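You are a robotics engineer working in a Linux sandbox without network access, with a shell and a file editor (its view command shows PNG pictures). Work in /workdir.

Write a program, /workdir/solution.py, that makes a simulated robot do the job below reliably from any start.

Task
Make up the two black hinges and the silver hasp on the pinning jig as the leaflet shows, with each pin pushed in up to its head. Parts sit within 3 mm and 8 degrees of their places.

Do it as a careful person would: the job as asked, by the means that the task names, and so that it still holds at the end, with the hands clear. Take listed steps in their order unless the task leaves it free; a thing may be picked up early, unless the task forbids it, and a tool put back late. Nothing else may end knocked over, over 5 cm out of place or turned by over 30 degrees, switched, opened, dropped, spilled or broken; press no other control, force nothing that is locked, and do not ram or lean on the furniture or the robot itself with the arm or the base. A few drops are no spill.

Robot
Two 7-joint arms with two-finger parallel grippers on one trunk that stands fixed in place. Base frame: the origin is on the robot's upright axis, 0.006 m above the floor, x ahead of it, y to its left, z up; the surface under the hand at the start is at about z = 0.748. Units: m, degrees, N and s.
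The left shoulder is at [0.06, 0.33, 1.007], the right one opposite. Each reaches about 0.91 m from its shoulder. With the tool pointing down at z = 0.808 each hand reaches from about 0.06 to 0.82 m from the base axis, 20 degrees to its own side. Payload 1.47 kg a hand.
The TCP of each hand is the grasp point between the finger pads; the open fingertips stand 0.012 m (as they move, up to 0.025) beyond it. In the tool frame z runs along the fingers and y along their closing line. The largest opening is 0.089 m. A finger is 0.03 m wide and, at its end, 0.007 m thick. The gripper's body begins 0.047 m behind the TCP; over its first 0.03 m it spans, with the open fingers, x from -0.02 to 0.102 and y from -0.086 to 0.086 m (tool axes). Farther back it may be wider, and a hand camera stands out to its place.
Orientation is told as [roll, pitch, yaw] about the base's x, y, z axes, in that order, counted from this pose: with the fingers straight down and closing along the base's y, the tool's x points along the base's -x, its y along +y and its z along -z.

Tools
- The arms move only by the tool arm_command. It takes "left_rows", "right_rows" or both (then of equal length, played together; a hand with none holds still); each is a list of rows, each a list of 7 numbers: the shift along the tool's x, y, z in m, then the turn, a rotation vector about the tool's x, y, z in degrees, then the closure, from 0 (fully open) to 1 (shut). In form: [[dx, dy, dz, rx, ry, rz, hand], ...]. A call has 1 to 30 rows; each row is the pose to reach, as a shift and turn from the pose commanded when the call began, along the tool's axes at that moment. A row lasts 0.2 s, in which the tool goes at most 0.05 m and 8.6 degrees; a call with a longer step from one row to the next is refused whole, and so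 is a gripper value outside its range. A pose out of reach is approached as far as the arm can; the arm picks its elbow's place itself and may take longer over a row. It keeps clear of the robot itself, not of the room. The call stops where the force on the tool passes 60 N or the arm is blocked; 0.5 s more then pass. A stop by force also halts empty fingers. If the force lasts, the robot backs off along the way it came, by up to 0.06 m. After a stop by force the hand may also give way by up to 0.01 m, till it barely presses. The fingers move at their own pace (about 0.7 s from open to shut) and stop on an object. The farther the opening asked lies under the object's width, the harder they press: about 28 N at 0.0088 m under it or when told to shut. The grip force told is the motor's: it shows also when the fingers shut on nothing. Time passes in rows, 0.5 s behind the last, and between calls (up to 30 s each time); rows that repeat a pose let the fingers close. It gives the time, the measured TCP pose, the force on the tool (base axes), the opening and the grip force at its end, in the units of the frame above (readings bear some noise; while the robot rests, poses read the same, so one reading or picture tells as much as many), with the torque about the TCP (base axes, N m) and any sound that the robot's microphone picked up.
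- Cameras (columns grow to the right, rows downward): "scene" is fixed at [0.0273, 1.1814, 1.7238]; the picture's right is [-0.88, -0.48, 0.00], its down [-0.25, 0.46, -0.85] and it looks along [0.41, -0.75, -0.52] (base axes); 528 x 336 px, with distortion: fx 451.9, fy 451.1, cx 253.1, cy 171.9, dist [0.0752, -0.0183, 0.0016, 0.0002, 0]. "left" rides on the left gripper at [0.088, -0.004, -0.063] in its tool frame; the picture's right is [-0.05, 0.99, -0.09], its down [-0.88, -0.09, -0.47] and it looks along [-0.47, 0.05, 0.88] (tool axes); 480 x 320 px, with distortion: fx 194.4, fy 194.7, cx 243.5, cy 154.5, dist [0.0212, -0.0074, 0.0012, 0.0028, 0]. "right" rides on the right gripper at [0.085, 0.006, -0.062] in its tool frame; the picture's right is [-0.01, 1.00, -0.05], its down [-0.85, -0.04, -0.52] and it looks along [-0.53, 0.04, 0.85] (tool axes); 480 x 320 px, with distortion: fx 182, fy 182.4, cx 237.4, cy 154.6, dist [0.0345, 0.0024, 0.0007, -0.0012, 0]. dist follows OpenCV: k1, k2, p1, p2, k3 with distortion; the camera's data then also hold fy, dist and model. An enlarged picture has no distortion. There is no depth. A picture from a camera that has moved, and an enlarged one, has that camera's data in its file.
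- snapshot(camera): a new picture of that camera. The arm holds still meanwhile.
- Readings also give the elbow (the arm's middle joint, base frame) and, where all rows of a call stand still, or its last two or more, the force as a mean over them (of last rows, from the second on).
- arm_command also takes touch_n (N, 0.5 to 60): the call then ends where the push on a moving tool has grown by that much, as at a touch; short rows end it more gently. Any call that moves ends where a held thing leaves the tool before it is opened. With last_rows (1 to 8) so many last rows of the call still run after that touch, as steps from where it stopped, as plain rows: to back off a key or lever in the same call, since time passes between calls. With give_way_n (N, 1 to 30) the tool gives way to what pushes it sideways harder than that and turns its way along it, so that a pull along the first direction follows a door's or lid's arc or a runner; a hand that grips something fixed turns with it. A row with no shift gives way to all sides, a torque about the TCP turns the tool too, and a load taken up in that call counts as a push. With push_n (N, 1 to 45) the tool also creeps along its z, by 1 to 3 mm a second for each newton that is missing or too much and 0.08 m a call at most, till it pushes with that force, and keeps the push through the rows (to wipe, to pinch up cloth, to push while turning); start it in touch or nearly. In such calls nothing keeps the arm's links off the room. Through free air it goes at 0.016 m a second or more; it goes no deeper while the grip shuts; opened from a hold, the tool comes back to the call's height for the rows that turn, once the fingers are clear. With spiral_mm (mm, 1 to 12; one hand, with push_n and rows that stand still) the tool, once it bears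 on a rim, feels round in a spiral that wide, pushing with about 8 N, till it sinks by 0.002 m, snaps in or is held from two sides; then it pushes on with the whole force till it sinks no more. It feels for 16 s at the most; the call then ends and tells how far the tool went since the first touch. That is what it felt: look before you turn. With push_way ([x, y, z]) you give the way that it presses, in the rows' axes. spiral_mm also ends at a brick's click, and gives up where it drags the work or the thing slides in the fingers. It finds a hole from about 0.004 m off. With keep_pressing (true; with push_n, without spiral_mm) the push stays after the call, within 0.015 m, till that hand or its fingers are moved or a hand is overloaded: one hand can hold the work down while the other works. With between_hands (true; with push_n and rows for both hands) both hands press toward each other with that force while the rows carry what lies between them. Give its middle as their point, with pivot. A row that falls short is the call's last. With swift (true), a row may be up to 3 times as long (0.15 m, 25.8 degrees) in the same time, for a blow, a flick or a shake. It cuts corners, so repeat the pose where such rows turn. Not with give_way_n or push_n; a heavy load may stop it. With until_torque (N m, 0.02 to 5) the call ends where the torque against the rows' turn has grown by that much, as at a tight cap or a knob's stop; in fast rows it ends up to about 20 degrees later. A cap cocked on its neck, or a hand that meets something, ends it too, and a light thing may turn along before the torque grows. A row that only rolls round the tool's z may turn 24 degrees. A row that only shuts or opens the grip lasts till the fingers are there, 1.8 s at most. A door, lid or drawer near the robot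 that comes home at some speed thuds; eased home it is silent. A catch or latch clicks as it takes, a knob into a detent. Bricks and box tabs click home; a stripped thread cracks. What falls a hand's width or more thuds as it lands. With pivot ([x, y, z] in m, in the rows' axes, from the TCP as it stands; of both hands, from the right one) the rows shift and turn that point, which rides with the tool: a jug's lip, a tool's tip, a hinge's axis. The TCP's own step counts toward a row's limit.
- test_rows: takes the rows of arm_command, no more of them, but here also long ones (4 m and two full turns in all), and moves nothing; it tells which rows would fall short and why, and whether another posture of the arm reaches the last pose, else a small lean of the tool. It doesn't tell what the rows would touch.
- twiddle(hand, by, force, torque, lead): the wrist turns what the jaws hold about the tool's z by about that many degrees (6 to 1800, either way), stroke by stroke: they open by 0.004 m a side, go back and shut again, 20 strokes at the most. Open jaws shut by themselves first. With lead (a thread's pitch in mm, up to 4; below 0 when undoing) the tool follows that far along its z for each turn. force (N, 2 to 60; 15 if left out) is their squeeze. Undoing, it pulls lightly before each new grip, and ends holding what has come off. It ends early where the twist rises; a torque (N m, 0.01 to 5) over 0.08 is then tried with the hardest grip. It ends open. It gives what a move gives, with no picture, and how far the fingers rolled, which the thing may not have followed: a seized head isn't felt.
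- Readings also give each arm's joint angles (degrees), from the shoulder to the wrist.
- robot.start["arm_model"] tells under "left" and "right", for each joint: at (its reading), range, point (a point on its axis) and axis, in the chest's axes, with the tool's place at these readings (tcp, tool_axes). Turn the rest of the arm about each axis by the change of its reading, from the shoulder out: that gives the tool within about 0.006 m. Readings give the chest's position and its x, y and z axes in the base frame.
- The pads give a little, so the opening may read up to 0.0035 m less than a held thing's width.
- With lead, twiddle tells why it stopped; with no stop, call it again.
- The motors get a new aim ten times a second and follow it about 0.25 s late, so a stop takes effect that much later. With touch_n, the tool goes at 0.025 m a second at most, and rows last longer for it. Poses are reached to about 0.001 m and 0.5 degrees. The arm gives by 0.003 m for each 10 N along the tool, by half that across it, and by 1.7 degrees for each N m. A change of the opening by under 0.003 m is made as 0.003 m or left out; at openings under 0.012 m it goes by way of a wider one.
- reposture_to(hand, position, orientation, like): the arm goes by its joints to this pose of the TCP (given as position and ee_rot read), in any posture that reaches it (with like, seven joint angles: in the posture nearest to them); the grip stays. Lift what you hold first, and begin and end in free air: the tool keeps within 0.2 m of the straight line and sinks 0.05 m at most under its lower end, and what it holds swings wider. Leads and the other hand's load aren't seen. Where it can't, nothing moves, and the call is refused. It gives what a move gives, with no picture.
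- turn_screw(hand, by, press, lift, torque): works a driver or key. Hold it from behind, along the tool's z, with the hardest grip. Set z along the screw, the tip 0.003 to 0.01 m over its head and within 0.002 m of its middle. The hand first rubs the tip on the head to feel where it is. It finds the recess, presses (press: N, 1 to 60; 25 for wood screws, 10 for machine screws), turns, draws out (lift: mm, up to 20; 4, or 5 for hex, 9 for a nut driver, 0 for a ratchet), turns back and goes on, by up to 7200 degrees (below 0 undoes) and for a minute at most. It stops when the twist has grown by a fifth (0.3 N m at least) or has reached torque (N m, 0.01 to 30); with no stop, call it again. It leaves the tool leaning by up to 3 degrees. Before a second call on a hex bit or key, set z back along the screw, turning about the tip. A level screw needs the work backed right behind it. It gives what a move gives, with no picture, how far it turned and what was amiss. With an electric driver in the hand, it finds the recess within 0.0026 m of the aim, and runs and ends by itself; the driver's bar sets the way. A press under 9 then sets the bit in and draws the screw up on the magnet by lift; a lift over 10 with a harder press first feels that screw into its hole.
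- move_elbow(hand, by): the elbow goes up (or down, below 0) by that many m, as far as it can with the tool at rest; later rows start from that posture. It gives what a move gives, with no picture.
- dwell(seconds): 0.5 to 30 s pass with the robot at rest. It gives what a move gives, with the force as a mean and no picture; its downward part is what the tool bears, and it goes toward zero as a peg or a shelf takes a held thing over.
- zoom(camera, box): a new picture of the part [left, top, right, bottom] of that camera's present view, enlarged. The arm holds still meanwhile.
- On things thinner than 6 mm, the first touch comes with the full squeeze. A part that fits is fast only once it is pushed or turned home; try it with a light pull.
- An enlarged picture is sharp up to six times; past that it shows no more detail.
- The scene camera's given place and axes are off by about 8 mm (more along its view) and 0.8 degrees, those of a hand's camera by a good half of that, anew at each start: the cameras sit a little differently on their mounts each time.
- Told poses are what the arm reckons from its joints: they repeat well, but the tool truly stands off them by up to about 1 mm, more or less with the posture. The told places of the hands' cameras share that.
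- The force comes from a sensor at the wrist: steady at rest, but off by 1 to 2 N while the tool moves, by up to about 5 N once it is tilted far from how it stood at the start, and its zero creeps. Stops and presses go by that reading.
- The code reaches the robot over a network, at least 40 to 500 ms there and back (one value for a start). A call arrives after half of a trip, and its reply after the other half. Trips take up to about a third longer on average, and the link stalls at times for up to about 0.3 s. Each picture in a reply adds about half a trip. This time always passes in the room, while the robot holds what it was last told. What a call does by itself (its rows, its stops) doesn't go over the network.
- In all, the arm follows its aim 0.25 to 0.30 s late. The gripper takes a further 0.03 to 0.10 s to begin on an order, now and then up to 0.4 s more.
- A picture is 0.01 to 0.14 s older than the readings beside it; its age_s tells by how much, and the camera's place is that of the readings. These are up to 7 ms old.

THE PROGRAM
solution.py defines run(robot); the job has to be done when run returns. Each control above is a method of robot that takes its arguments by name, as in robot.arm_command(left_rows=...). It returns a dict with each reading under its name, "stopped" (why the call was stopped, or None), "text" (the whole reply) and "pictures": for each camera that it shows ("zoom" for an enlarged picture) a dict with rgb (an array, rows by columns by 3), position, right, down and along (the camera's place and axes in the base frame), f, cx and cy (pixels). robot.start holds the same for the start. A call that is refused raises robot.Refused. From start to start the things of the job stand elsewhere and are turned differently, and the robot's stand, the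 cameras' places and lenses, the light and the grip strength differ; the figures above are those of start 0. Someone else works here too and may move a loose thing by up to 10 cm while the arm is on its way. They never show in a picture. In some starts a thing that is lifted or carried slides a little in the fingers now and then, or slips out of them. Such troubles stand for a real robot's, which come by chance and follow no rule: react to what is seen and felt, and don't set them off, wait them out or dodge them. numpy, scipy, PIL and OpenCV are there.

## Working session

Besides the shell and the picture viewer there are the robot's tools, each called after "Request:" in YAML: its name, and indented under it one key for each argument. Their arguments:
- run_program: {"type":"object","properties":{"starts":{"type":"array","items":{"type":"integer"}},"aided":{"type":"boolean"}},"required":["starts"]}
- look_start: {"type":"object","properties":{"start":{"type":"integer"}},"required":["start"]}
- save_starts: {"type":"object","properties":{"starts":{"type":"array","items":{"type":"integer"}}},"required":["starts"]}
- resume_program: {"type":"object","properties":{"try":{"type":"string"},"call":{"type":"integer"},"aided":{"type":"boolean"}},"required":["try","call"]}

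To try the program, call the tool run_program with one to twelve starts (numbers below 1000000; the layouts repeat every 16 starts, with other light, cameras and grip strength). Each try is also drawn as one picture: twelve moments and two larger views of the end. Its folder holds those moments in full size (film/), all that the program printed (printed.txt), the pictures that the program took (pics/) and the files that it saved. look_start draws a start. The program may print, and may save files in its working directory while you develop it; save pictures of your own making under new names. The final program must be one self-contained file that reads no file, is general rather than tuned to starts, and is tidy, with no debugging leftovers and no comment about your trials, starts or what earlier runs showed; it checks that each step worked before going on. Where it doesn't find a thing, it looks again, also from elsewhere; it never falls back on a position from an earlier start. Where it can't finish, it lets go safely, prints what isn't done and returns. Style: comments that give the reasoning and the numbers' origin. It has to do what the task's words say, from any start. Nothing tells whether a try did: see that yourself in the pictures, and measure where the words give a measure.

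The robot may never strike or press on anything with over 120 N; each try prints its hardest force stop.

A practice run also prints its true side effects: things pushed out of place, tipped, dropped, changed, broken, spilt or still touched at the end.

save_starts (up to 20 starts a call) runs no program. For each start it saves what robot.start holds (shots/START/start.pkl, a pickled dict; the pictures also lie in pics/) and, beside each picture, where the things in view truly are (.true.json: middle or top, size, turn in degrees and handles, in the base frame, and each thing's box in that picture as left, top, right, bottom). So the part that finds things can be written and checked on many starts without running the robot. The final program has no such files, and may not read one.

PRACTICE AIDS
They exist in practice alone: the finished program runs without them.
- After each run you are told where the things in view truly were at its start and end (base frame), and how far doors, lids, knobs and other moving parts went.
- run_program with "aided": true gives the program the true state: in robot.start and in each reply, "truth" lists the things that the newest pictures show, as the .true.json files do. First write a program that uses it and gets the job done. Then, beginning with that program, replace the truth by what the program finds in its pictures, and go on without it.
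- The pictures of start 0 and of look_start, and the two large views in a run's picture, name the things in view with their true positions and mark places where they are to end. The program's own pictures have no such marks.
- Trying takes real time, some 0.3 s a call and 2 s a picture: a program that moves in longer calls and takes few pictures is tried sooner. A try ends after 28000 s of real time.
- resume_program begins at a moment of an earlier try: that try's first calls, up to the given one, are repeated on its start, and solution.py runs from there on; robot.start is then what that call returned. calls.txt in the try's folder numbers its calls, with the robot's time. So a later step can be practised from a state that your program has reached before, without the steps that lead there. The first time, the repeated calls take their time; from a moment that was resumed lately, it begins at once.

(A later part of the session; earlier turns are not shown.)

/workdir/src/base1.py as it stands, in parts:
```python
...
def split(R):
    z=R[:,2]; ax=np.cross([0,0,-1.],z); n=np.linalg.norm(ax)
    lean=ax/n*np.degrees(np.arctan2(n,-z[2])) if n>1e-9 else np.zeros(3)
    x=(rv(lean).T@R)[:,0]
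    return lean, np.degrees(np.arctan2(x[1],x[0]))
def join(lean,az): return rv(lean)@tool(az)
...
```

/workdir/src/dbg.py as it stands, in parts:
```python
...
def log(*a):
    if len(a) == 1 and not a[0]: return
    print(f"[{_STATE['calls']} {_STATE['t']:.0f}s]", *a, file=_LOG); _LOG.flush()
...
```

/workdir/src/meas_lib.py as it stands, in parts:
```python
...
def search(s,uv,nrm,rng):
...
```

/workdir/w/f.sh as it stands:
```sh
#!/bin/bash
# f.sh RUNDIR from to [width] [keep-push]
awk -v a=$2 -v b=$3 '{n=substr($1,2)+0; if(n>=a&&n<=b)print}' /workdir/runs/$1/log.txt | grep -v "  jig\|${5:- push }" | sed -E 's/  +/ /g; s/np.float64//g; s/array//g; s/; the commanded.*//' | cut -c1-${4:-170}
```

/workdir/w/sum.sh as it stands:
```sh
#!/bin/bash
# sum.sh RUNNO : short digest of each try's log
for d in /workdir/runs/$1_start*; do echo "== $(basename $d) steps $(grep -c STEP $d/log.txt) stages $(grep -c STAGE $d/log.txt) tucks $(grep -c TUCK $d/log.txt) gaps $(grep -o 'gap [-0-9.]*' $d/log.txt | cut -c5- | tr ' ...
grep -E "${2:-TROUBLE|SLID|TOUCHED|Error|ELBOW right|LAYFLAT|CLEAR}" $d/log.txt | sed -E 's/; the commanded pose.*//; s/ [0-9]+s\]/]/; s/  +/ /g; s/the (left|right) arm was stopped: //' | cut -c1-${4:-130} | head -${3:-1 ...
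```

Request:
run_program:
  starts: [38,39,40,41,42,43,45,46,47]
  aided: true

```text
start 38: the program ran to its end; ended at 964 s after 704 calls; force stops 0; side effects: none; picture: runs/027_start38/film.png
truly, at the start (base frame, m): outer hinge leaf middle [0.641, 0.228, 0.748], turned -146.0 degrees; inner hinge leaf middle [0.583, -0.262, 0.748], turned -87.0 degrees; long hinge pin middle [0.557, -0.014, 0.749], turned -58.0 degrees; outer hinge leaf middle [0.578, 0.185, 0.748], turned -146.0 degrees; inner hinge leaf middle [0.587, -0.34, 0.748], turned -87.0 degrees; long hinge pin middle [0.576, -0.045, 0.749], turned -58.0 degrees; outer hasp leaf middle [0.705, 0.27, 0.748], turned -146.0 degrees; slotted hasp strap middle [0.593, -0.443, 0.748], turned -87.0 degrees; long hinge pin middle [0.596, -0.077, 0.749], turned -58.0 degrees; trunk staple middle [0.512, -0.315, 0.735], turned 134.0 degrees; pin board middle [0.592, -0.068, 0.737], turned -58.0 degrees; outer leaf board middle [0.643, 0.229, 0.733], turned -146.0 degrees; inner leaf board middle [0.588, -0.362, 0.733], turned -87.0 degrees; large thumb nut middle [0.633, 0.424, 0.739], turned -107.0 degrees
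truly, at the end (base frame, m): outer hinge leaf middle [0.726, -0.066, 0.757], turned -96.0 degrees; inner hinge leaf middle [0.735, 0.004, 0.757], turned -99.0 degrees; long hinge pin middle [0.704, -0.185, 0.757], turned -96.0 degrees; outer hinge leaf middle [0.74, 0.037, 0.757], turned -96.0 degrees; inner hinge leaf middle [0.721, -0.099, 0.757], turned -99.0 degrees; long hinge pin middle [0.732, 0.021, 0.757], turned -97.0 degrees; outer hasp leaf middle [0.712, -0.17, 0.757], turned -96.0 degrees; slotted hasp strap middle [0.703, -0.225, 0.757], turned -99.0 degrees; long hinge pin middle [0.718, -0.082, 0.757], turned -96.0 degrees; trunk staple middle [0.7, -0.249, 0.76], turned 82.0 degrees; inner leaf board middle [0.588, -0.362, 0.733], turned -87.0 degrees; outer leaf board middle [0.643, 0.229, 0.733], turned -146.0 degrees; large thumb nut middle [0.633, 0.424, 0.739], turned -107.0 degrees; large thumb nut middle [0.648, 0.472, 0.739], turned -107.0 degrees; back stop middle [0.71, 0.477, 0.747], turned -107.0 degrees; plate board middle [0.71, 0.477, 0.733], turned -107.0 degrees

start 39: the program ran to its end; ended at 856 s after 624 calls; force stops 0; side effects: none; picture: runs/027_start39/film.png
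truly, at the start (base frame, m): outer hinge leaf middle [0.599, 0.161, 0.772], turned -100.0 degrees; inner hinge leaf middle [0.674, -0.295, 0.773], turned -65.0 degrees; long hinge pin middle [0.576, -0.068, 0.771], turned -97.0 degrees; outer hinge leaf middle [0.582, 0.071, 0.772], turned -100.0 degrees; inner hinge leaf middle [0.713, -0.38, 0.773], turned -65.0 degrees; long hinge pin middle [0.571, -0.106, 0.771], turned -97.0 degrees; outer hasp leaf middle [0.616, 0.252, 0.772], turned -100.0 degrees; slotted hasp strap middle [0.765, -0.493, 0.773], turned -65.0 degrees; long hinge pin middle [0.567, -0.144, 0.771], turned -97.0 degrees; trunk staple middle [0.458, 0.096, 0.757], turned -154.0 degrees; outer leaf board middle [0.599, 0.163, 0.755], turned -100.0 degrees; pin board middle [0.57, -0.134, 0.758], turned -97.0 degrees
truly, at the end (base frame, m): outer hinge leaf middle [0.735, -0.046, 0.783], turned -86.0 degrees; inner hinge leaf middle [0.736, -0.084, 0.783], turned -90.0 degrees; long hinge pin middle [0.734, -0.185, 0.782], turned -86.0 degrees; outer hinge leaf middle [0.731, 0.073, 0.783], turned -86.0 degrees; inner hinge leaf middle [0.732, 0.035, 0.783], turned -89.0 degrees; long hinge pin middle [0.73, -0.066, 0.783], turned -86.0 degrees; outer hasp leaf middle [0.739, -0.165, 0.783], turned -86.0 degrees; slotted hasp strap middle [0.741, -0.23, 0.783], turned -89.0 degrees; long hinge pin middle [0.725, 0.054, 0.783], turned -86.0 degrees; trunk staple middle [0.742, -0.257, 0.786], turned 92.0 degrees; inner leaf board middle [0.724, -0.404, 0.755], turned -65.0 degrees; pin board middle [0.57, -0.134, 0.758], turned -97.0 degrees; outer leaf board middle [0.599, 0.163, 0.755], turned -100.0 degrees; guide plate middle [0.714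, 0.539, 0.771], turned 47.0 degrees; large thumb nut middle [0.562, 0.571, 0.761], turned -133.0 degrees; back stop middle [0.664, 0.585, 0.77], turned -133.0 degrees

start 40: the program ran to its end; ended at 944 s after 584 calls; force stops 0; side effects: none; picture: runs/027_start40/film.png
truly, at the start (base frame, m): outer hinge leaf middle [0.544, -0.02, 0.853], turned -77.0 degrees; inner hinge leaf middle [0.616, -0.278, 0.853], turned -65.0 degrees; long hinge pin middle [0.708, 0.322, 0.852], turned -97.0 degrees; outer hinge leaf middle [0.565, -0.108, 0.853], turned -77.0 degrees; inner hinge leaf middle [0.651, -0.352, 0.853], turned -65.0 degrees; long hinge pin middle [0.703, 0.28, 0.852], turned -97.0 degrees; outer hasp leaf middle [0.524, 0.068, 0.853], turned -77.0 degrees; slotted hasp strap middle [0.698, -0.451, 0.853], turned -65.0 degrees; long hinge pin middle [0.698, 0.239, 0.852], turned -97.0 degrees; trunk staple middle [0.696, -0.173, 0.836], turned 84.0 degrees; outer leaf board middle [0.544, -0.018, 0.835], turned -77.0 degrees; inner leaf board middle [0.661, -0.374, 0.835], turned -65.0 degrees
truly, at the end (base frame, m): outer hinge leaf middle [0.774, 0.128, 0.861], turned -90.0 degrees; inner hinge leaf middle [0.768, -0.022, 0.861], turned -95.0 degrees; long hinge pin middle [0.763, -0.004, 0.861], turned -92.0 degrees; outer hinge leaf middle [0.77, 0.014, 0.861], turned -90.0 degrees; inner hinge leaf middle [0.773, 0.092, 0.861], turned -95.0 degrees; long hinge pin middle [0.759, -0.119, 0.861], turned -92.0 degrees; outer hasp leaf middle [0.765, -0.101, 0.861], turned -91.0 degrees; slotted hasp strap middle [0.763, -0.163, 0.861], turned -93.0 degrees; long hinge pin middle [0.767, 0.11, 0.861],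 turned -91.0 degrees; trunk staple middle [0.761, -0.188, 0.864], turned 87.0 degrees; inner leaf board middle [0.661, -0.374, 0.835], turned -65.0 degrees; pin board middle [0.701, 0.25, 0.838], turned -97.0 degrees; large thumb nut middle [0.721, 0.538, 0.841], turned -52.0 degrees; large thumb nut middle [0.685, 0.583, 0.841], turned -52.0 degrees; spacer sleeve middle [0.65, 0.626, 0.845], turned -52.0 degrees; outer leaf board middle [0.544, -0.018, 0.835], turned -77.0 degrees

start 41: the program ran to its end; ended at 980 s after 657 calls; force stops 0; side effects: none; picture: runs/027_start41/film.png
truly, at the start (base frame, m): outer hinge leaf middle [0.722, -0.293, 0.769], turned -102.0 degrees; inner hinge leaf middle [0.648, 0.45, 0.769], turned -101.0 degrees; long hinge pin middle [0.683, 0.07, 0.767], turned -104.0 degrees; outer hinge leaf middle [0.702, -0.384, 0.769], turned -102.0 degrees; inner hinge leaf middle [0.631, 0.357, 0.769], turned -101.0 degrees; long hinge pin middle [0.673, 0.03, 0.767], turned -104.0 degrees; outer hasp leaf middle [0.741, -0.203, 0.769], turned -102.0 degrees; slotted hasp strap middle [0.607, 0.235, 0.769], turned -101.0 degrees; long hinge pin middle [0.663, -0.009, 0.767], turned -104.0 degrees; trunk staple middle [0.661, -0.081, 0.763], turned -148.0 degrees; inner leaf board middle [0.626, 0.331, 0.75], turned -101.0 degrees; pin board middle [0.667, 0.001, 0.753], turned -104.0 degrees; outer leaf board middle [0.722, -0.291, 0.75], turned -102.0 degrees
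truly, at the end (base frame, m): outer hinge leaf middle [0.792, 0.088, 0.779], turned -78.0 degrees; inner hinge leaf middle [0.8, 0.049, 0.779], turned -82.0 degrees; long hinge pin middle [0.813, -0.057, 0.779], turned -78.0 degrees; outer hinge leaf middle [0.769, 0.213, 0.779], turned -78.0 degrees; inner hinge leaf middle [0.776, 0.173, 0.779], turned -80.0 degrees; long hinge pin middle [0.789, 0.067, 0.779], turned -78.0 degrees; outer hasp leaf middle [0.816, -0.036, 0.779], turned -78.0 degrees; slotted hasp strap middle [0.828, -0.104, 0.779], turned -80.0 degrees; long hinge pin middle [0.766, 0.192, 0.779], turned -78.0 degrees; trunk staple middle [0.832, -0.131, 0.783], turned -80.0 degrees; inner leaf board middle [0.626, 0.331, 0.75], turned -101.0 degrees; large thumb nut middle [0.571, 0.569, 0.756], turned -63.0 degrees; outer leaf board middle [0.722, -0.291, 0.75], turned -102.0 degrees; large thumb nut middle [0.544, 0.62, 0.756], turned -63.0 degrees; back stop middle [0.592, 0.673, 0.765], turned -63.0 degrees; spacer sleeve middle [0.519, 0.67, 0.759], turned -63.0 degrees

start 42: the program ran to its end; ended at 918 s after 646 calls; force stops 0; side effects: none; picture: runs/027_start42/film.png
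truly, at the start (base frame, m): outer hinge leaf middle [0.616, -0.227, 0.872], turned -81.0 degrees; inner hinge leaf middle [0.626, 0.46, 0.874], turned -125.0 degrees; long hinge pin middle [0.595, 0.125, 0.869], turned -76.0 degrees; outer hinge leaf middle [0.631, -0.321, 0.872], turned -81.0 degrees; inner hinge leaf middle [0.574, 0.388, 0.874], turned -125.0 degrees; long hinge pin middle [0.604, 0.087, 0.869], turned -76.0 degrees; outer hasp leaf middle [0.601, -0.134, 0.872], turned -81.0 degrees; slotted hasp strap middle [0.506, 0.293, 0.874], turned -125.0 degrees; long hinge pin middle [0.613, 0.049, 0.869], turned -76.0 degrees; trunk staple middle [0.47, 0.052, 0.857], turned 75.0 degrees; outer leaf board middle [0.615, -0.225, 0.855], turned -81.0 degrees; pin board middle [0.612, 0.059, 0.857], turned -76.0 degrees; inner leaf board middle [0.56, 0.368, 0.856], turned -125.0 degrees
truly, at the end (base frame, m): outer hinge leaf middle [0.714, 0.227, 0.882], turned -82.0 degrees; inner hinge leaf middle [0.732, 0.076, 0.882], turned -85.0 degrees; long hinge pin middle [0.723, 0.093, 0.882], turned -82.0 degrees; outer hinge leaf middle [0.727, 0.112, 0.882], turned -82.0 degrees; inner hinge leaf middle [0.718, 0.191, 0.882], turned -86.0 degrees; long hinge pin middle [0.71, 0.208, 0.882], turned -82.0 degrees; outer hasp leaf middle [0.741, -0.003, 0.882], turned -82.0 degrees; slotted hasp strap middle [0.747, -0.065, 0.882], turned -85.0 degrees; long hinge pin middle [0.737, -0.022, 0.882], turned -82.0 degrees; trunk staple middle [0.75, -0.091, 0.885], turned 97.0 degrees; inner leaf board middle [0.56, 0.368, 0.856], turned -125.0 degrees; outer leaf board middle [0.615, -0.225, 0.855], turned -81.0 degrees; pin board middle [0.612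, 0.059, 0.857], turned -76.0 degrees; guide plate middle [0.625, 0.773, 0.871], turned 75.0 degrees

start 43: the program ran to its end; ended at 1051 s after 719 calls; force stops 0; side effects: none; picture: runs/027_start43/film.png
truly, at the start (base frame, m): outer hinge leaf middle [0.633, -0.465, 0.869], turned -93.0 degrees; inner hinge leaf middle [0.579, 0.213, 0.871], turned -83.0 degrees; long hinge pin middle [0.464, -0.107, 0.867], turned -43.0 degrees; outer hinge leaf middle [0.628, -0.559, 0.869], turned -93.0 degrees; inner hinge leaf middle [0.591, 0.125, 0.871], turned -83.0 degrees; long hinge pin middle [0.496, -0.136, 0.867], turned -43.0 degrees; outer hasp leaf middle [0.637, -0.372, 0.869], turned -93.0 degrees; slotted hasp strap middle [0.606, 0.008, 0.871], turned -83.0 degrees; long hinge pin middle [0.528, -0.166, 0.867], turned -43.0 degrees; trunk staple middle [0.487, -0.379, 0.854], turned -102.0 degrees; pin board middle [0.521, -0.157, 0.854], turned -43.0 degrees; inner leaf board middle [0.594, 0.1, 0.853], turned -83.0 degrees
truly, at the end (base frame, m): outer hinge leaf middle [0.711, -0.127, 0.88], turned -90.0 degrees; inner hinge leaf middle [0.711, -0.165, 0.88], turned -93.0 degrees; long hinge pin middle [0.708, -0.025, 0.88], turned -90.0 degrees; outer hinge leaf middle [0.714, -0.006, 0.88], turned -90.0 degrees; inner hinge leaf middle [0.714, -0.044, 0.88], turned -93.0 degrees; long hinge pin middle [0.705, -0.146, 0.88], turned -90.0 degrees; outer hasp leaf middle [0.709, -0.248, 0.88], turned -90.0 degrees; slotted hasp strap middle [0.706, -0.313, 0.88], turned -93.0 degrees; long hinge pin middle [0.702, -0.267, 0.88], turned -91.0 degrees; trunk staple middle [0.705, -0.34, 0.883], turned -91.0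 degrees; large thumb nut middle [0.563, 0.392, 0.858], turned -95.0 degrees; large thumb nut middle [0.567, 0.449, 0.858], turned -95.0 degrees; back stop middle [0.635, 0.469, 0.867], turned -95.0 degrees; outer leaf board middle [0.633, -0.463, 0.851], turned -93.0 degrees; plate board middle [0.635, 0.469, 0.852], turned -95.0 degrees; guide plate middle [0.704, 0.463, 0.868], turned 85.0 degrees

start 45: the program ran to its end; ended at 873 s after 622 calls; force stops 0; side effects: none; picture: runs/027_start45/film.png
truly, at the start (base frame, m): outer hinge leaf middle [0.649, 0.266, 0.749], turned -95.0 degrees; inner hinge leaf middle [0.712, -0.237, 0.748], turned -94.0 degrees; long hinge pin middle [0.682, 0.025, 0.746], turned -110.0 degrees; outer hinge leaf middle [0.642, 0.19, 0.749], turned -95.0 degrees; inner hinge leaf middle [0.707, -0.308, 0.748], turned -94.0 degrees; long hinge pin middle [0.669, -0.011, 0.746], turned -110.0 degrees; outer hasp leaf middle [0.656, 0.343, 0.749], turned -95.0 degrees; slotted hasp strap middle [0.702, -0.402, 0.748], turned -94.0 degrees; long hinge pin middle [0.656, -0.047, 0.746], turned -110.0 degrees; trunk staple middle [0.763, 0.242, 0.734], turned 166.0 degrees; outer leaf board middle [0.649, 0.268, 0.732], turned -95.0 degrees; pin board middle [0.661, -0.038, 0.734], turned -110.0 degrees
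truly, at the end (base frame, m): outer hinge leaf middle [0.783, 0.013, 0.758], turned -92.0 degrees; inner hinge leaf middle [0.781, -0.022, 0.759], turned -96.0 degrees; long hinge pin middle [0.783, 0.108, 0.759], turned -92.0 degrees; outer hinge leaf middle [0.789, 0.126, 0.758], turned -92.0 degrees; inner hinge leaf middle [0.787, 0.09, 0.759], turned -95.0 degrees; long hinge pin middle [0.776, -0.004, 0.759], turned -93.0 degrees; outer hasp leaf middle [0.777, -0.1, 0.758], turned -92.0 degrees; slotted hasp strap middle [0.773, -0.161, 0.759], turned -94.0 degrees; long hinge pin middle [0.77, -0.118, 0.759], turned -91.0 degrees; trunk staple middle [0.771, -0.186, 0.762], turned 87.0 degrees; outer leaf board middle [0.65, 0.268, 0.732], turned -95.0 degrees; inner leaf board middle [0.706, -0.328, 0.732], turned -94.0 degrees; large thumb nut middle [0.65, 0.503, 0.737], turned -101.0 degrees; large thumb nut middle [0.659, 0.553, 0.737], turned -101.0 degrees; back stop middle [0.72, 0.563, 0.745], turned -101.0 degrees; plate board middle [0.72, 0.563, 0.732], turned -101.0 degrees

start 46: the program ran to its end; ended at 1238 s after 879 calls; force stops 0; side effects: none; picture: runs/027_start46/film.png
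truly, at the start (base frame, m): outer hinge leaf middle [0.617, 0.162, 0.731], turned 85.0 degrees; inner hinge leaf middle [0.568, -0.086, 0.731], turned -36.0 degrees; long hinge pin middle [0.65, 0.358, 0.727], turned 113.0 degrees; outer hinge leaf middle [0.624, 0.235, 0.731], turned 85.0 degrees; inner hinge leaf middle [0.629, -0.13, 0.731], turned -36.0 degrees; long hinge pin middle [0.637, 0.388, 0.727], turned 113.0 degrees; outer hasp leaf middle [0.61, 0.089, 0.731], turned 85.0 degrees; slotted hasp strap middle [0.709, -0.187, 0.731], turned -36.0 degrees; long hinge pin middle [0.625, 0.418, 0.727], turned 113.0 degrees; trunk staple middle [0.585, 0.011, 0.717], turned -13.0 degrees; inner leaf board middle [0.646, -0.142, 0.715], turned -36.0 degrees; pin board middle [0.627, 0.409, 0.716], turned 113.0 degrees; outer leaf board middle [0.617, 0.16, 0.715], turned 85.0 degrees; large thumb nut middle [0.568, 0.638, 0.72], turned -108.0 degrees
truly, at the end (base frame, m): outer hinge leaf middle [0.767, 0.173, 0.74], turned -81.0 degrees; inner hinge leaf middle [0.757, 0.247, 0.74], turned -85.0 degrees; long hinge pin middle [0.778, 0.047, 0.74], turned -81.0 degrees; outer hinge leaf middle [0.752, 0.281, 0.74], turned -81.0 degrees; inner hinge leaf middle [0.771, 0.138, 0.74], turned -83.0 degrees; long hinge pin middle [0.764, 0.155, 0.74], turned -81.0 degrees; outer hasp leaf middle [0.781, 0.065, 0.74], turned -81.0 degrees; slotted hasp strap middle [0.788, 0.006, 0.74], turned -83.0 degrees; long hinge pin middle [0.749, 0.263, 0.74], turned -81.0 degrees; trunk staple middle [0.791, -0.018, 0.744], turned -83.0 degrees; pin board middle [0.627, 0.409, 0.716], turned 113.0 degrees; inner leaf board middle [0.646, -0.142, 0.715], turned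 -36.0 degrees; large thumb nut middle [0.568, 0.638, 0.72], turned -108.0 degrees; outer leaf board middle [0.617, 0.16, 0.715], turned 85.0 degrees; large thumb nut middle [0.584, 0.685, 0.72], turned -108.0 degrees; back stop middle [0.645, 0.688, 0.728], turned -108.0 degrees

start 47: the program ran to its end; ended at 964 s after 685 calls; force stops 0; side effects: none; picture: runs/027_start47/film.png
truly, at the start (base frame, m): outer hinge leaf middle [0.48, -0.161, 0.731], turned 76.0 degrees; inner hinge leaf middle [0.582, 0.182, 0.73], turned 92.0 degrees; long hinge pin middle [0.615, 0.046, 0.728], turned -100.0 degrees; outer hinge leaf middle [0.5, -0.079, 0.731], turned 76.0 degrees; inner hinge leaf middle [0.58, 0.262, 0.73], turned 92.0 degrees; long hinge pin middle [0.609, 0.009, 0.728], turned -100.0 degrees; outer hasp leaf middle [0.455, -0.25, 0.731], turned -26.0 degrees; slotted hasp strap middle [0.576, 0.368, 0.73], turned 92.0 degrees; long hinge pin middle [0.603, -0.027, 0.728], turned -100.0 degrees; trunk staple middle [0.65, -0.233, 0.717], turned 177.0 degrees; outer leaf board middle [0.479, -0.162, 0.715], turned 76.0 degrees; pin board middle [0.606, -0.018, 0.716], turned -100.0 degrees; inner leaf board middle [0.579, 0.285, 0.714], turned 92.0 degrees
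truly, at the end (base frame, m): outer hinge leaf middle [0.714, 0.101, 0.742], turned -93.0 degrees; inner hinge leaf middle [0.721, 0.181, 0.742], turned -97.0 degrees; long hinge pin middle [0.706, 0.083, 0.742], turned -94.0 degrees; outer hinge leaf middle [0.724, 0.217, 0.742], turned -93.0 degrees; inner hinge leaf middle [0.711, 0.065, 0.742], turned -97.0 degrees; long hinge pin middle [0.696, -0.033, 0.742], turned -93.0 degrees; outer hasp leaf middle [0.704, -0.015, 0.742], turned -93.0 degrees; slotted hasp strap middle [0.698, -0.078, 0.742], turned -96.0 degrees; long hinge pin middle [0.716, 0.199, 0.742], turned -94.0 degrees; trunk staple middle [0.695, -0.104, 0.746], turned -95.0 degrees; inner leaf board middle [0.579, 0.285, 0.714], turned 92.0 degrees; outer leaf board middle [0.479, -0.162, 0.715], turned 76.0 degrees; pin board middle [0.606, -0.018, 0.716], turned -99.0 degrees; large thumb nut middle [0.545, 0.642, 0.72], turned -110.0 degrees; leaflet middle [0.866, -0.013, 0.828], turned -91.0 degrees
```

```bash
cd /workdir; w/sum.sh 027 "TROUBLE|TOUCHED|Error|ELBOW right|LAYFLAT|CLEAR" 14 110
```

```text
== 027_start38 steps 13 stages 1 tucks 3 gaps 25.85 34.90 31.51 31.90 32.50 -1.04 33.32 33.46 -0.91 34.34 -1.10  [702 960s] RESULT None
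[213] TROUBLE the pin doesn't sit in its place
[457] TROUBLE the right arm fell short
[458] TROUBLE the right arm fell short
== 027_start39 steps 11 stages 1 tucks 2 gaps 38.35 -1.01 38.33 -1.31 38.00 -1.25  [622 852s] RESULT None
[131] TROUBLE stopped in row 4 (right hand): the held thing left the tool
== 027_start40 steps 10 stages 1 tucks 2 gaps 37.44 -1.42 36.58 -1.40 33.44 -1.09  [582 938s] RESULT None
== 027_start41 steps 11 stages 3 tucks 2 gaps 40.44 -1.34 41.15 -1.17 40.98 -1.16  [655 975s] RESULT None
[94] TROUBLE the staple doesn't sit in its place
== 027_start42 steps 11 stages 2 tucks 2 gaps 37.36 -1.21 37.20 -1.01 37.34 -1.04  [644 913s] RESULT None
[157] TROUBLE stopped in row 1 (left hand): the held thing left the tool
== 027_start43 steps 12 stages 0 tucks 2 gaps 39.22 -0.86 38.59 -1.20 40.33 -1.33  [717 1047s] RESULT None
[327] TROUBLE stopped in row 5 (left hand): the held thing left the tool
[335] LAYFLAT left (array([24.9 , 2.28, -0. ]), np.float64(94.42216070664277)) (array([-32.64, -32.05, 0. ]), 
[522] TROUBLE stopped in row 3 (right hand): the held thing left the tool
== 027_start45 steps 10 stages 2 tucks 0 gaps 36.56 -1.08 35.71 -1.08 36.14 -1.27  [620 868s] RESULT None
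== 027_start46 steps 14 stages 11 tucks 6 gaps 34.72 -1.46 34.10 -1.43 33.80 -1.27  [877 1234s] RESULT None
[54] ELBOW right 46 [-13.2, 43.4, 45.0, 109.6, -11.8, 20.2, -47.8]
[67] TROUBLE stopped in row 3 (right hand): the held thing left the tool
[597] TROUBLE stopped in row 6 (left hand): the held thing left the tool
[623] TROUBLE stopped in row 3 (left hand): the held thing left the tool
[779] TROUBLE stopped in row 3 (right hand): the held thing left the tool
== 027_start47 steps 11 stages 3 tucks 1 gaps 41.36 -1.49 37.28 -1.21 37.75 -1.10  [683 960s] RESULT None
[559] TROUBLE the hasp strap isn't where it was
```

```bash
cd /workdir; cat > w/pins.py <<'P'
import re,sys,glob,numpy as np
for d in sorted(sum((glob.glob(f'/workdir/runs/{r}_start*') for r in sys.argv[1:]),[])):
    out=[];cur=None;grip=[]
    for l in open(d+'/log.txt'):
        if ' held pin' in l: grip=[]
        if 'PUSH' in l: cur=[]
        m=re.search(r' push (\S+) (\S+) N',l)
        if m: (cur if cur is not None else grip).append((float(m[1]),float(m[2])))
        if ' gap ' in l and cur:
            a=np.array(cur); e=a[-1,0]; pl=a[(a[:,0]<e-3)&(a[:,0]>e-20),1]
            out.append('g%.0f pl %.0f max %.0f end %.0f last3 %.1f'%(max([g[1] for g in grip] or [0]),np.median(pl) if len(pl) else -1,a[a[:,0]<e-2.5,1].max(),a[-1,1],e-a[-3,0])); cur=None
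    print(d[-7:],' | '.join(out))
P
python w/pins.py 026 027; w/f.sh 027_start38 150 222 150 xxx | cut -c1-150 | awk '!/ at /' | head -40; w/f.sh 027_start38 450 470 150
```

```text
start32 g6 pl 6 max 7 end 32 last3 0.3 | g6 pl 6 max 7 end 38 last3 0.2 | g0 pl 0 max 4 end 32 last3 0.0
start33 g10 pl 10 max 10 end 32 last3 0.0 | g16 pl 17 max 17 end 26 last3 0.5 | g0 pl 0 max 4 end 21 last3 0.4
start34 g11 pl 12 max 13 end 30 last3 0.1 | g9 pl 10 max 13 end 33 last3 0.0 | g0 pl 0 max 5 end 23 last3 0.3
start35 g12 pl 13 max 13 end 23 last3 0.3 | g12 pl 15 max 16 end 32 last3 -0.6 | g-0 pl 0 max 3 end 23 last3 0.4
start36 g18 pl 19 max 20 end 28 last3 1.2 | g17 pl 19 max 23 end 36 last3 0.2 | g0 pl 0 max 6 end 34 last3 0.4
start37 g6 pl 7 max 8 end 20 last3 0.4 | g6 pl 5 max 6 end 30 last3 0.2 | g7 pl 7 max 8 end 27 last3 0.3
start38 g3 pl 0 max 0 end 0 last3 4.3 | g3 pl 4 max 4 end 40 last3 0.0 | g3 pl 3 max 3 end 34 last3 0.0 | g0 pl -0 max 4 end 26 last3 0.5
start39 g4 pl 5 max 6 end 30 last3 0.3 | g6 pl 6 max 6 end 30 last3 0.7 | g0 pl 0 max 5 end 21 last3 0.6
start40 g8 pl 8 max 9 end 16 last3 0.6 | g7 pl 7 max 8 end 13 last3 3.3 | g-0 pl -0 max 4 end 28 last3 0.7
start41 g4 pl 4 max 5 end 30 last3 -0.2 | g5 pl 5 max 6 end 20 last3 0.5 | g0 pl 0 max 2 end 11 last3 2.0
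start42 g5 pl 5 max 6 end 33 last3 0.3 | g7 pl 7 max 8 end 24 last3 0.8 | g8 pl 8 max 8 end 33 last3 0.3
start43 g11 pl 11 max 12 end 30 last3 0.1 | g6 pl 6 max 7 end 34 last3 0.2 | g9 pl 9 max 9 end 29 last3 0.3
start45 g10 pl 10 max 11 end 32 last3 -0.3 | g10 pl 11 max 12 end 24 last3 0.9 | g8 pl 8 max 9 end 30 last3 0.1
start46 g8 pl 8 max 8 end 33 last3 0.1 | g7 pl 8 max 8 end 33 last3 0.3 | g0 pl -0 max 4 end 30 last3 0.1
start47 g20 pl 24 max 26 end 34 last3 0.3 | g12 pl 14 max 15 end 30 last3 0.1 | g0 pl -0 max 5 end 31 last3 0.2
[151 236s] look pin [576.6 -45.8 747.5] yaw -57.5 tilt 3.7 sup 0.93 | err [ 0.6 -0.8 -1.5] yaw -58.0 tilt 91
[153 238s] look pin [576.4 -45.8 747. ] yaw -57.5 tilt 3.7 sup 0.99 | err [ 0.4 -0.8 -2. ] yaw -58.0 tilt 91
[159 246s] grip miss [-0.56 0.21 -0.43] [0.5 0.4 0.6]
[160 247s] gripped 10.9 10.4503429074254 [0.4 0.5 0.8] 23.1
[165 254s] held pin [676.9 27.4 764.1] yaw -98.8 tilt 0.1 sup 0.96 | err [-0.1 -1.6 -2.9] yaw -99.0 tilt 94 slid [-0.11 -0.17 -0.03] [ 0. -0. -1.45] 1
[168 256s] held pin [680.9 27.1 757. ] yaw -97.7 tilt 0.2 sup 0.96 | err [-0.1 -1.9 -2. ] yaw -98.0 tilt 94 slid [-0. -0. -0.03] [-0. 0. -0.03] 10.9
[170 258s] push 1.5 0.0 N [ 0.09 0.65 -0.6 ] [0.03 0.2 0.1 ] 10.9
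[171 260s] push 4.2 -0.2 N [-0.18 -1.26 -0.1 ] [-0.01 -0.07 -0.1 ] 10.9
[172 261s] push 5.7 0.9 N [ 0.07 0.54 -0.4 ] [0.01 0.07 0.2 ] 10.9
[173 262s] push 5.9 4.2 N [0.18 1.26 0. ] [-0.05 -0.38 -0.1 ] 10.9
[174 263s] push 5.9 5.1 N [0.15 1.07 0. ] [0.01 0.1 0. ] 10.9
[175 264s] push 5.8 5.1 N [0.15 1.05 0. ] [ 0.18 1.29 -0.3 ] 10.9
[176 265s] push 5.7 7.6 N [ 0.05 0.34 -0.2 ] [0.08 0.55 0.3 ] 10.9
[177 266s] push 5.8 8.2 N [-0.01 -0.05 -0.7 ] [ 0.06 0.47 -0.4 ] 10.9
[178 267s] push 5.9 8.0 N [-0.03 -0.23 -0.7 ] [ 0.04 0.3 -0.3 ] 10.9
[179 268s] push 6.1 9.7 N [ 0.04 0.3 -1.2 ] [-0.05 -0.34 -0.1 ] 10.9
[182 271s] held pin [681.5 28.4 757.5] yaw -97.2 tilt 0.8 sup 0.96 | err [ 0.5 -0.6 -2.5] yaw -97.0 tilt 95 slid [-0.57 -0.26 -0.02] [ 0.01 -0. 0.86] 
[186 275s] push 1.7 -0.2 N [ 0.05 0.39 -0.13] [0. 0.03 0.2 ] 10.9
[187 276s] push 3.4 -0.2 N [-0.05 -0.37 -0.43] [-0.05 -0.38 -0.1 ] 10.9
[188 277s] push 6.1 0.1 N [ 0.01 0.1 -0.63] [-0.02 -0.11 -0.1 ] 10.9
[189 278s] push 6.2 3.2 N [0.07 0.52 0.17] [-0.09 -0.65 0.3 ] 10.9
[190 280s] push 6.2 4.5 N [ 0.15 1.11 -0.43] [-0.09 -0.61 0. ] 10.9
[191 281s] push 6.2 4.8 N [ 0.07 0.52 -0.33] [ 0.01 0.05 -0.1 ] 10.9
[192 282s] push 6.3 4.9 N [ 0. 0.03 -0.33] [ 0.09 0.62 -0.2 ] 10.9
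[193 283s] push 6.5 7.3 N [-0.04 -0.25 0.07] [0.01 0.1 0. ] 10.9
[194 284s] push 6.7 8.1 N [-0.02 -0.12 -1.03] [-0.07 -0.51 -0.3 ] 10.9
[195 285s] push 6.8 9.7 N [ 0.1 0.7 -0.43] [-0.09 -0.63 -0.4 ] 10.9
[198 287s] held pin [681.1 26.7 756.6] yaw -98.5 tilt 0.4 sup 0.97 | err [ 0.1 -1.3 -3.4] yaw -99.0 tilt 96 slid [ 0.25 -0.18 -0.03] [-0. 0. -0.39] 10
[200 290s] push 2.3 -0.1 N [ 0.01 0.05 -1.08] [ 0. 0.01 -0.3 ] 10.9
[201 291s] push 3.8 0.1 N [0.06 0.46 0.42] [-0. -0.01 0. ] 10.9
[202 292s] push 5.9 -0.3 N [-0.01 -0.05 0.32] [ 0.01 0.04 -0.2 ] 10.9
[203 293s] push 8.0 -0.1 N [ 0.02 0.14 -0.38] [0.03 0.21 0.6 ] 10.9
[204 294s] push 11.1 0.2 N [-0.09 -0.64 0.42] [-0.02 -0.13 0.7 ] 10.9
[205 295s] push 11.6 0.6 N [ 0. 0.03 -0.58] [0.07 0.52 0.6 ] 10.9
[206 296s] push 13.7 -0.2 N [-0.01 -0.08 0.22] [0.02 0.13 0. ] 10.9
[207 297s] push 16.2 0.2 N [ 0.07 0.47 -0.28] [0.08 0.58 0.2 ] 10.9
[208 298s] push 17.7 0.2 N [0.01 0.07 0.12] [0.04 0.27 0. ] 10.9
[210 301s] SLID pin [-33.04 -14.71 -35.24] tilt 86 dyaw 19 h 34 open 20.8
[212 302s] gap 25.85 pin [705.9 23.5 757.1] yaw -97.8 tilt 0.0 sup 0.08
[213 302s] placed outer hinge leaf [740. 35.6 757. ] yaw -96.3 tilt 0.0 sup 0.88 | err [-0. -1.4 0. ] yaw -96.0 tilt 0 [-0.02 1.12 0.01] [ 0. -0. 1.56
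[450 612s] SLID pin [ 0.98 0.15 -2. ] tilt 92 dyaw 1 h 35 open 20.3
[453 613s] gap 33.32 pin [684.2 -78.4 756.2] yaw -97.3 tilt 3.0 sup 0.96 | err [ 0.2 -0.4 0.2] yaw -97.0 tilt 92
[453 613s] PUSH right (([-1.38, -9.9 , 0. ]), (82.09481371152678))
[457 622s] TROUBLE the right arm fell short
[457 622s] STEP 6 pin None
[458 623s] TROUBLE the right arm fell short
[458 623s] STEP 6 pin None
[462 633s] at left [639.4 -33.3 809.8] [ 30.7 37.9 1.3 103.8 -1.2 8.4 -0.2] [ 249.8 216.1 1206.1]
[465 634s] gap 33.46 pin [684.1 -78.3 756. ] yaw -97.0 tilt 2.9 sup 0.97 | err [ 0.1 -0.3 -0. ] yaw -97.0 tilt 92
[465 634s] PUSH right (([-1.38, -9.9 , 0. ]), (82.09481371152678))
[469 644s] at right [638.9 -72. 798.2] [ 15.4 38. 11.7 95.4 -19.1 40.1 -44.2] [ 270.1 -260.9 1205.9]
```

```bash
cd /workdir && grep -c "held pin.*\] \[ *-\?0\. \+-\?0\. " runs/02[67]*/log.txt | tr '\n' ' ' | sed 's/runs.//g; s/.log.txt//g'; echo; sed -n '1,3p;454,462p' runs/027_start38/calls.txt | cut -c1-220; w/f.sh 027_start38 415 436 140 | grep " at "; grep -h TEXT runs/02[67]*/log.txt | sed -E 's/^\[[0-9]+ [0-9]+s\] +TEXT//; s/[0-9.]+/N/g' | sort | uniq -c | sort -rn | cut -c1-250; grep -B5 "gap -1.40" runs/027_start40/log.txt | cut -c1-200
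```

```text
026_start32:0 026_start33:0 026_start34:1 026_start35:0 026_start36:1 026_start37:1 027_start38:5 027_start39:2 027_start40:0 027_start41:0 027_start42:0 027_start43:0 027_start45:0 027_start46:0 027_start47:0 
1 4.0 s reposture_to
2 8.0 s reposture_to
3 9.3 s arm_command
454 616.5 s arm_command
455 617.8 s reposture_to
456 618.9 s arm_command
457 621.7 s arm_command
458 623.2 s arm_command
459 624.3 s arm_command
460 628.7 s reposture_to
461 631.5 s arm_command
462 632.6 s arm_command
[415 572s] at right [568.4 -96.6 822.9] [-26.4 40.1 64.7 129.6 62.3 -28.6 -85.6] [ 265.9 -379. 1216.8]
[429 591s] at right [637.4 -72.7 789.2] [ 9.8 66. 50.2 65.4 104.4 -60.9 -102. ] [ 330. -242. 1095.3]
      9  stopped in row N (right hand): the held thing left the tool; the commanded pose is now the measured one
      7  stopped in row N (left hand): the held thing left the tool; the commanded pose is now the measured one
      1  heard: thud | stopped in row N (left hand): the held thing left the tool; the commanded pose is now the measured one
[415 673s]    push 41.4 7.4 N [0.02 0.65 0.9 ] [-0.06 -1.57  0.7 ] 0.0
[416 674s]    push 43.9 7.5 N [0.01 0.24 0.3 ] [-0.05 -1.47  0.4 ] 0.0
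[417 675s]    push 44.7 13.0 N [-0.   -0.03  0.3 ] [-0.01 -0.18  1.7 ] 0.0
[422 684s]    at left [673.4  30.5 915.7] [ 18.7  26.9   7.9 102.   -7.7  21.6   4.9] [ 226.9  266.1 1245. ]
[423 684s]    jig [-1.56 -0.53 -0.86] [0.12 0.2  0.01] sup 0.68
[423 684s]   gap -1.40 pin [763.2  -4.5 860.4] yaw -92.2 tilt 0.0 sup 1.00 | err [ 0.2 -0.5 -0.6] yaw -92.0 tilt 90
```

```bash
cd /workdir && w/f.sh 027_start41 40 125 165 | grep -v " at \| part "; echo; w/f.sh 027_start43 327 365 165 | grep -v " at \| part "
```

```text
[40 59s] size 1.0954236755407833 [794.39 69.63 772.01] -79.31134324391279
[48 73s] size 1.099848080460296 [795.14 68.06 772.92] -79.2972005262076
[48 73s] STEP 0 staple None
[55 98s] found staple [660.5 -80. 761.6] yaw 32.4 tilt 0.0 sup 0.90 | err [-0.5 1. -1.4] yaw -148.0 tilt 0
[55 98s] carry 15.216864632594243 right (([-25.32, -16.09, 0. ]), (-57.57331785906944))
[60 109s] look staple [660.3 -80.5 763.7] yaw -147.5 tilt 0.0 sup 0.94 | err [-0.7 0.5 0.7] yaw -148.0 tilt 0
[62 111s] look staple [660.1 -80.7 763.2] yaw -147.5 tilt 0.0 sup 0.92 | err [-0.9 0.3 0.2] yaw -148.0 tilt 0
[68 120s] grip miss [-0.39 0.47 -0.46] [0.3 0. 0.4]
[69 122s] gripped 19.7 19.757445804009716 [0.1 0.3 0.6] 28.3
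[74 130s] held staple [ 832. -129.2 798.6] yaw -79.4 tilt 0.5 sup 0.91 | err [-0. 0.8 -0.4] yaw -79.0 tilt 0 slid [0.09 0.18 0.1 ] [ 0. 0. -0.17] 19.7
[78 134s] held staple [ 832.6 -131.6 791.3] yaw -79.2 tilt 0.0 sup 0.92 | err [-0.4 1.4 0.3] yaw -79.0 tilt 0 slid [0. 0.04 0.07] [ 0. -0. 0.03] 19.7
[83 140s] seat [-0.04 -0.42 4.54] [0.2 0.1 0.9]
[85 146s] seat [-0.35 -0.09 4.54] [ 0.1 -0.3 1.3]
[87 151s] seat [-0.5 0.18 4.45] [ 0.1 -0.1 0.8]
[89 157s] seat [-0.91 0.39 4.35] [0.3 0.1 0.8]
[91 163s] SLID staple [ 0.96 0.29 -3.51] tilt 0 dyaw -0 h 49 open 29.9
[94 166s] placed staple [ 833. -130.5 786.2] yaw -79.4 tilt 1.2 sup 0.86 | err [0. 0.5 3.2] yaw -80.0 tilt 0 [0.15 0.62 3.34] [-1.08 -0.54 -0.11]
[94 166s] TROUBLE the staple doesn't sit in its place
[94 166s] STEP 0 staple None
[98 170s] placed staple [ 832.4 -130.2 782.7] yaw -79.7 tilt 0.0 sup 0.86 | err [-0.6 0.8 -0.3] yaw -80.0 tilt 0 [-0.43 0.03 0.13] [-0. -0. -0.35]
[98 170s] STEP 1 outer hinge leaf None
[103 176s] found outer hinge leaf [ 702.4 -384.8 768.6] yaw -102.1 tilt 0.0 sup 0.98 | err [ 0.4 -0.8 -0.4] yaw -102.0 tilt 0 outer hinge leaf [ 722. -293.9 767.2] y
[103 176s] STAGE 21.161130278498035 right (([ -5.26, -24.44, 0. ]), (-12.141384057804338)) [460. 180. 743.55] -75.00000000000003
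[105 183s] look outer hinge leaf [ 702. -384.5 768.4] yaw -102.1 tilt 0.0 sup 0.91 | err [-0. -0.5 -0.6] yaw -102.0 tilt 0
[107 185s] look outer hinge leaf [ 702.2 -384.5 768.5] yaw -102.0 tilt 0.0 sup 0.92 | err [ 0.2 -0.5 -0.5] yaw -102.0 tilt 0
[113 193s] grip miss [-0.03 0.59 -0.15] [-0.6 0. 0.8]
[114 194s] gripped 12.5 12.513049009206153 [-0.4 0. 0.5] 28.4
[121 211s] put down [-0.21 0.13 1.22] [-0.2 -0.1 0.6]
[122 212s] SLID outer hinge leaf [-0.01 -0.02 -3. ] tilt 0 dyaw -1 h 8 open 22.9
[123 214s] carry 21.275806653145473 left (([ 6.42, -24.47, 0. ]), (15.130103231810425))

[327 430s] TEXT heard: thud | stopped in row 5 (left hand): the held thing left the tool
[327 430s] SLID inner hinge leaf [-53.78 -9.89 -57.9 ] tilt 22 dyaw -0 h 81 open 0.0
[327 430s] TROUBLE the left arm was stopped: stopped in row 5 (left hand): the held thing left the tool
[327 430s] STEP 5 inner hinge leaf None
[335 441s] found inner hinge leaf [599.9 160.1 867.1] yaw -85.7 tilt 12.4 sup 0.66 | err [-1.1 2.1 3.1] yaw -85.0 tilt 22
[335 441s] found inner hinge leaf [599.9 159.9 863.9] yaw -85.4 tilt 20.7 sup 0.92 | err [-1.1 1.9 -0.1] yaw -85.0 tilt 22
[335 441s] LAYFLAT left (([24.9 , 2.28, -0. ]), (94.42216070664277)) (([-32.64, -32.05, 0. ]), (-45.52377460550018)) 0.00024455392295907045
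[343 471s] look inner hinge leaf [600.9 158.6 864.7] yaw -85.3 tilt 20.7 sup 0.96 | err [-0.1 0.6 0.7] yaw -85.0 tilt 22
[345 473s] look inner hinge leaf [600.7 158.6 864.4] yaw -85.4 tilt 20.7 sup 0.97 | err [-0.3 0.6 0.4] yaw -85.0 tilt 22
[352 481s] grip miss [-0.32 -0.18 -0.68] [ 0.3 -1. -0.1]
[353 483s] gripped 52.5 52.33557680498612 [ 0.2 -1. 0.1] 27.7
[361 499s] put down [ 0.11 -0.81 0.54] [1.6 0.8 0.4]
[362 500s] SLID inner hinge leaf [ 1.35 0.02 -8.01] tilt 0 dyaw -0 h 14 open 62.8
[364 503s] ELBOW left 106 [42.0, -44.4, 5.4, 165.8, 10.5, 13.1, -7.4]
```

```bash
cd /workdir && cat > w/seats.py <<'P'
import re,sys,glob,numpy as np,collections
N=collections.defaultdict(list); G=[]; PL=collections.defaultdict(list)
def vs(l): return [np.array(v.split(),float) for v in re.findall(r'\[([-0-9. e]+)\]',l)]
for d in sorted(sum((glob.glob(f'/workdir/runs/{r}_start*') for r in sys.argv[1:]),[])):
    cur=[];gap=None
    for l in open(d+'/log.txt'):
        if 'STEP' in l: name=' '.join(l.split()[4:-1])
        if ' seat ' in l: cur.append(vs(l)[0])
        if ' gap ' in l: gap=float(l.split()[3])
        if ' placed ' in l:
            if cur:
                N[name].append(len(cur))
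                if len(cur)>1: print(d[-7:],l.split()[0],name,*[c.round(1) for c in cur])
                cur=[]
            if gap is not None and gap<3 and 'outer' in l: G.append(gap+vs(l)[-2][1]); gap=None
            if name in l and name!='pin': PL[name].append(np.r_[vs(l)[-2],vs(l)[-1][2],float(re.search(r'sup (\S+)',l)[1])])
for k,v in N.items(): print(k,collections.Counter(v), np.mean(PL[k],0).round(2), np.std(PL[k],0).round(2), 'minsup',np.min(PL[k],0)[-1])
print('gap to knuckle',np.mean(G).round(2),np.std(G).round(2),np.min(G).round(2),np.max(G).round(2))
P
python w/seats.py 025 026 027
```

```text
start28 [112 outer hinge leaf [0.3 0.  3.5] [ 0.6  0.  -0.7]
start28 [146 inner hinge leaf [-0.2 -0.2  4.8] [-0.4  0.   0.7]
start28 [362 inner hinge leaf [0.2 0.6 4.4] [0.4 0.9 4.6] [0.6 1.  4.6] [0.7 0.9 1.6]
start33 [355 inner hinge leaf [-0.4  0.5  5.7] [-0.4  0.5  6.2] [0.1 0.1 0.3]
start34 [144 inner hinge leaf [ 0.1 -0.2  3.9] [0.  0.1 3.6] [ 0.  -0.1  3.5] [ 0.3  0.1 -0.1]
start34 [285 outer hinge leaf [0.4 0.7 4.8] [ 0.2 -0.   2.8] [ 0.2  0.  -0.9]
start34 [364 inner hinge leaf [0.2 0.4 4. ] [-0.   0.2  4.2] [0.5 0.2 4.7] [0.  0.6 3.8]
start35 [225 inner hinge leaf [ 0.4 -0.4  2.6] [ 0.6 -0.2 -1. ]
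start35 [687 hasp strap [-0.7  0.6  1.6] [-0.7  0.8  1.5] [-0.7  0.5  1.5] [-0.7  0.9  1.5]
start36 [153 inner hinge leaf [-0.6  0.6  5.2] [-0.  -0.   4.2] [-0.2  0.1  3.5] [-0.2  0.1  3.6]
start37 [152 inner hinge leaf [0.1 0.2 4. ] [-0.   0.3 -0.5]
start38 [407 inner hinge leaf [-0.5 -0.2  3.3] [-0.1 -0.2 -0.4]
start38 [569 outer hasp leaf [-0.   0.6  4.2] [0.2 0.8 0.3]
start38 [606 hasp strap [0.4 0.3 4.4] [0.4 0.4 4.2] [ 0.6  0.5 -0.2]
start39 [330 inner hinge leaf [0.3 0.1 4. ] [-0.   0.  -0.2]
start41 [94 staple [-0.  -0.4  4.5] [-0.4 -0.1  4.5] [-0.5  0.2  4.4] [-0.9  0.4  4.4]
start41 [194 inner hinge leaf [-0.2  0.2  8.8] [ 0.6 -0.9  2. ] [ 0.5 -0.7  2. ] [ 0.3 -0.4 -2. ]
start43 [89 staple [0.6 0.  4.1] [0.5 0.1 0.1]
start45 [328 outer hinge leaf [-0.1  0.1  4.4] [ 0.1 -0.1  3.3] [ 0.2  0.  -0.4]
start47 [151 inner hinge leaf [-0.1  0.   1.2] [-0.1 -0.2  0.2]
start47 [359 inner hinge leaf [ 0.2 -0.3  2. ] [0.1 0.  1. ]
staple Counter({1: 14, 4: 1, 2: 1}) [-0.05  0.18  0.35 -0.07  0.86] [0.33 0.3  0.75 0.16 0.01] minsup 0.83
outer hinge leaf Counter({1: 29, 3: 2, 2: 1}) [-0.21  0.27 -0.07 -0.02  0.92] [0.28 0.21 0.04 0.24 0.02] minsup 0.88
inner hinge leaf Counter({1: 18, 2: 7, 4: 5, 3: 1}) [ 0.25  0.22  0.07 -0.22  0.88] [0.35 0.29 0.04 0.34 0.09] minsup 0.39
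outer hasp leaf Counter({1: 15, 2: 1}) [-0.32  0.2   0.09  0.07  0.74] [0.2  0.24 0.05 0.3  0.13] minsup 0.27
hasp strap Counter({1: 14, 4: 1, 3: 1}) [ 0.14  0.24 -0.05 -0.06  0.97] [0.31 0.24 0.04 0.21 0.01] minsup 0.96
gap to knuckle -0.29 0.28 -0.98 0.21
```

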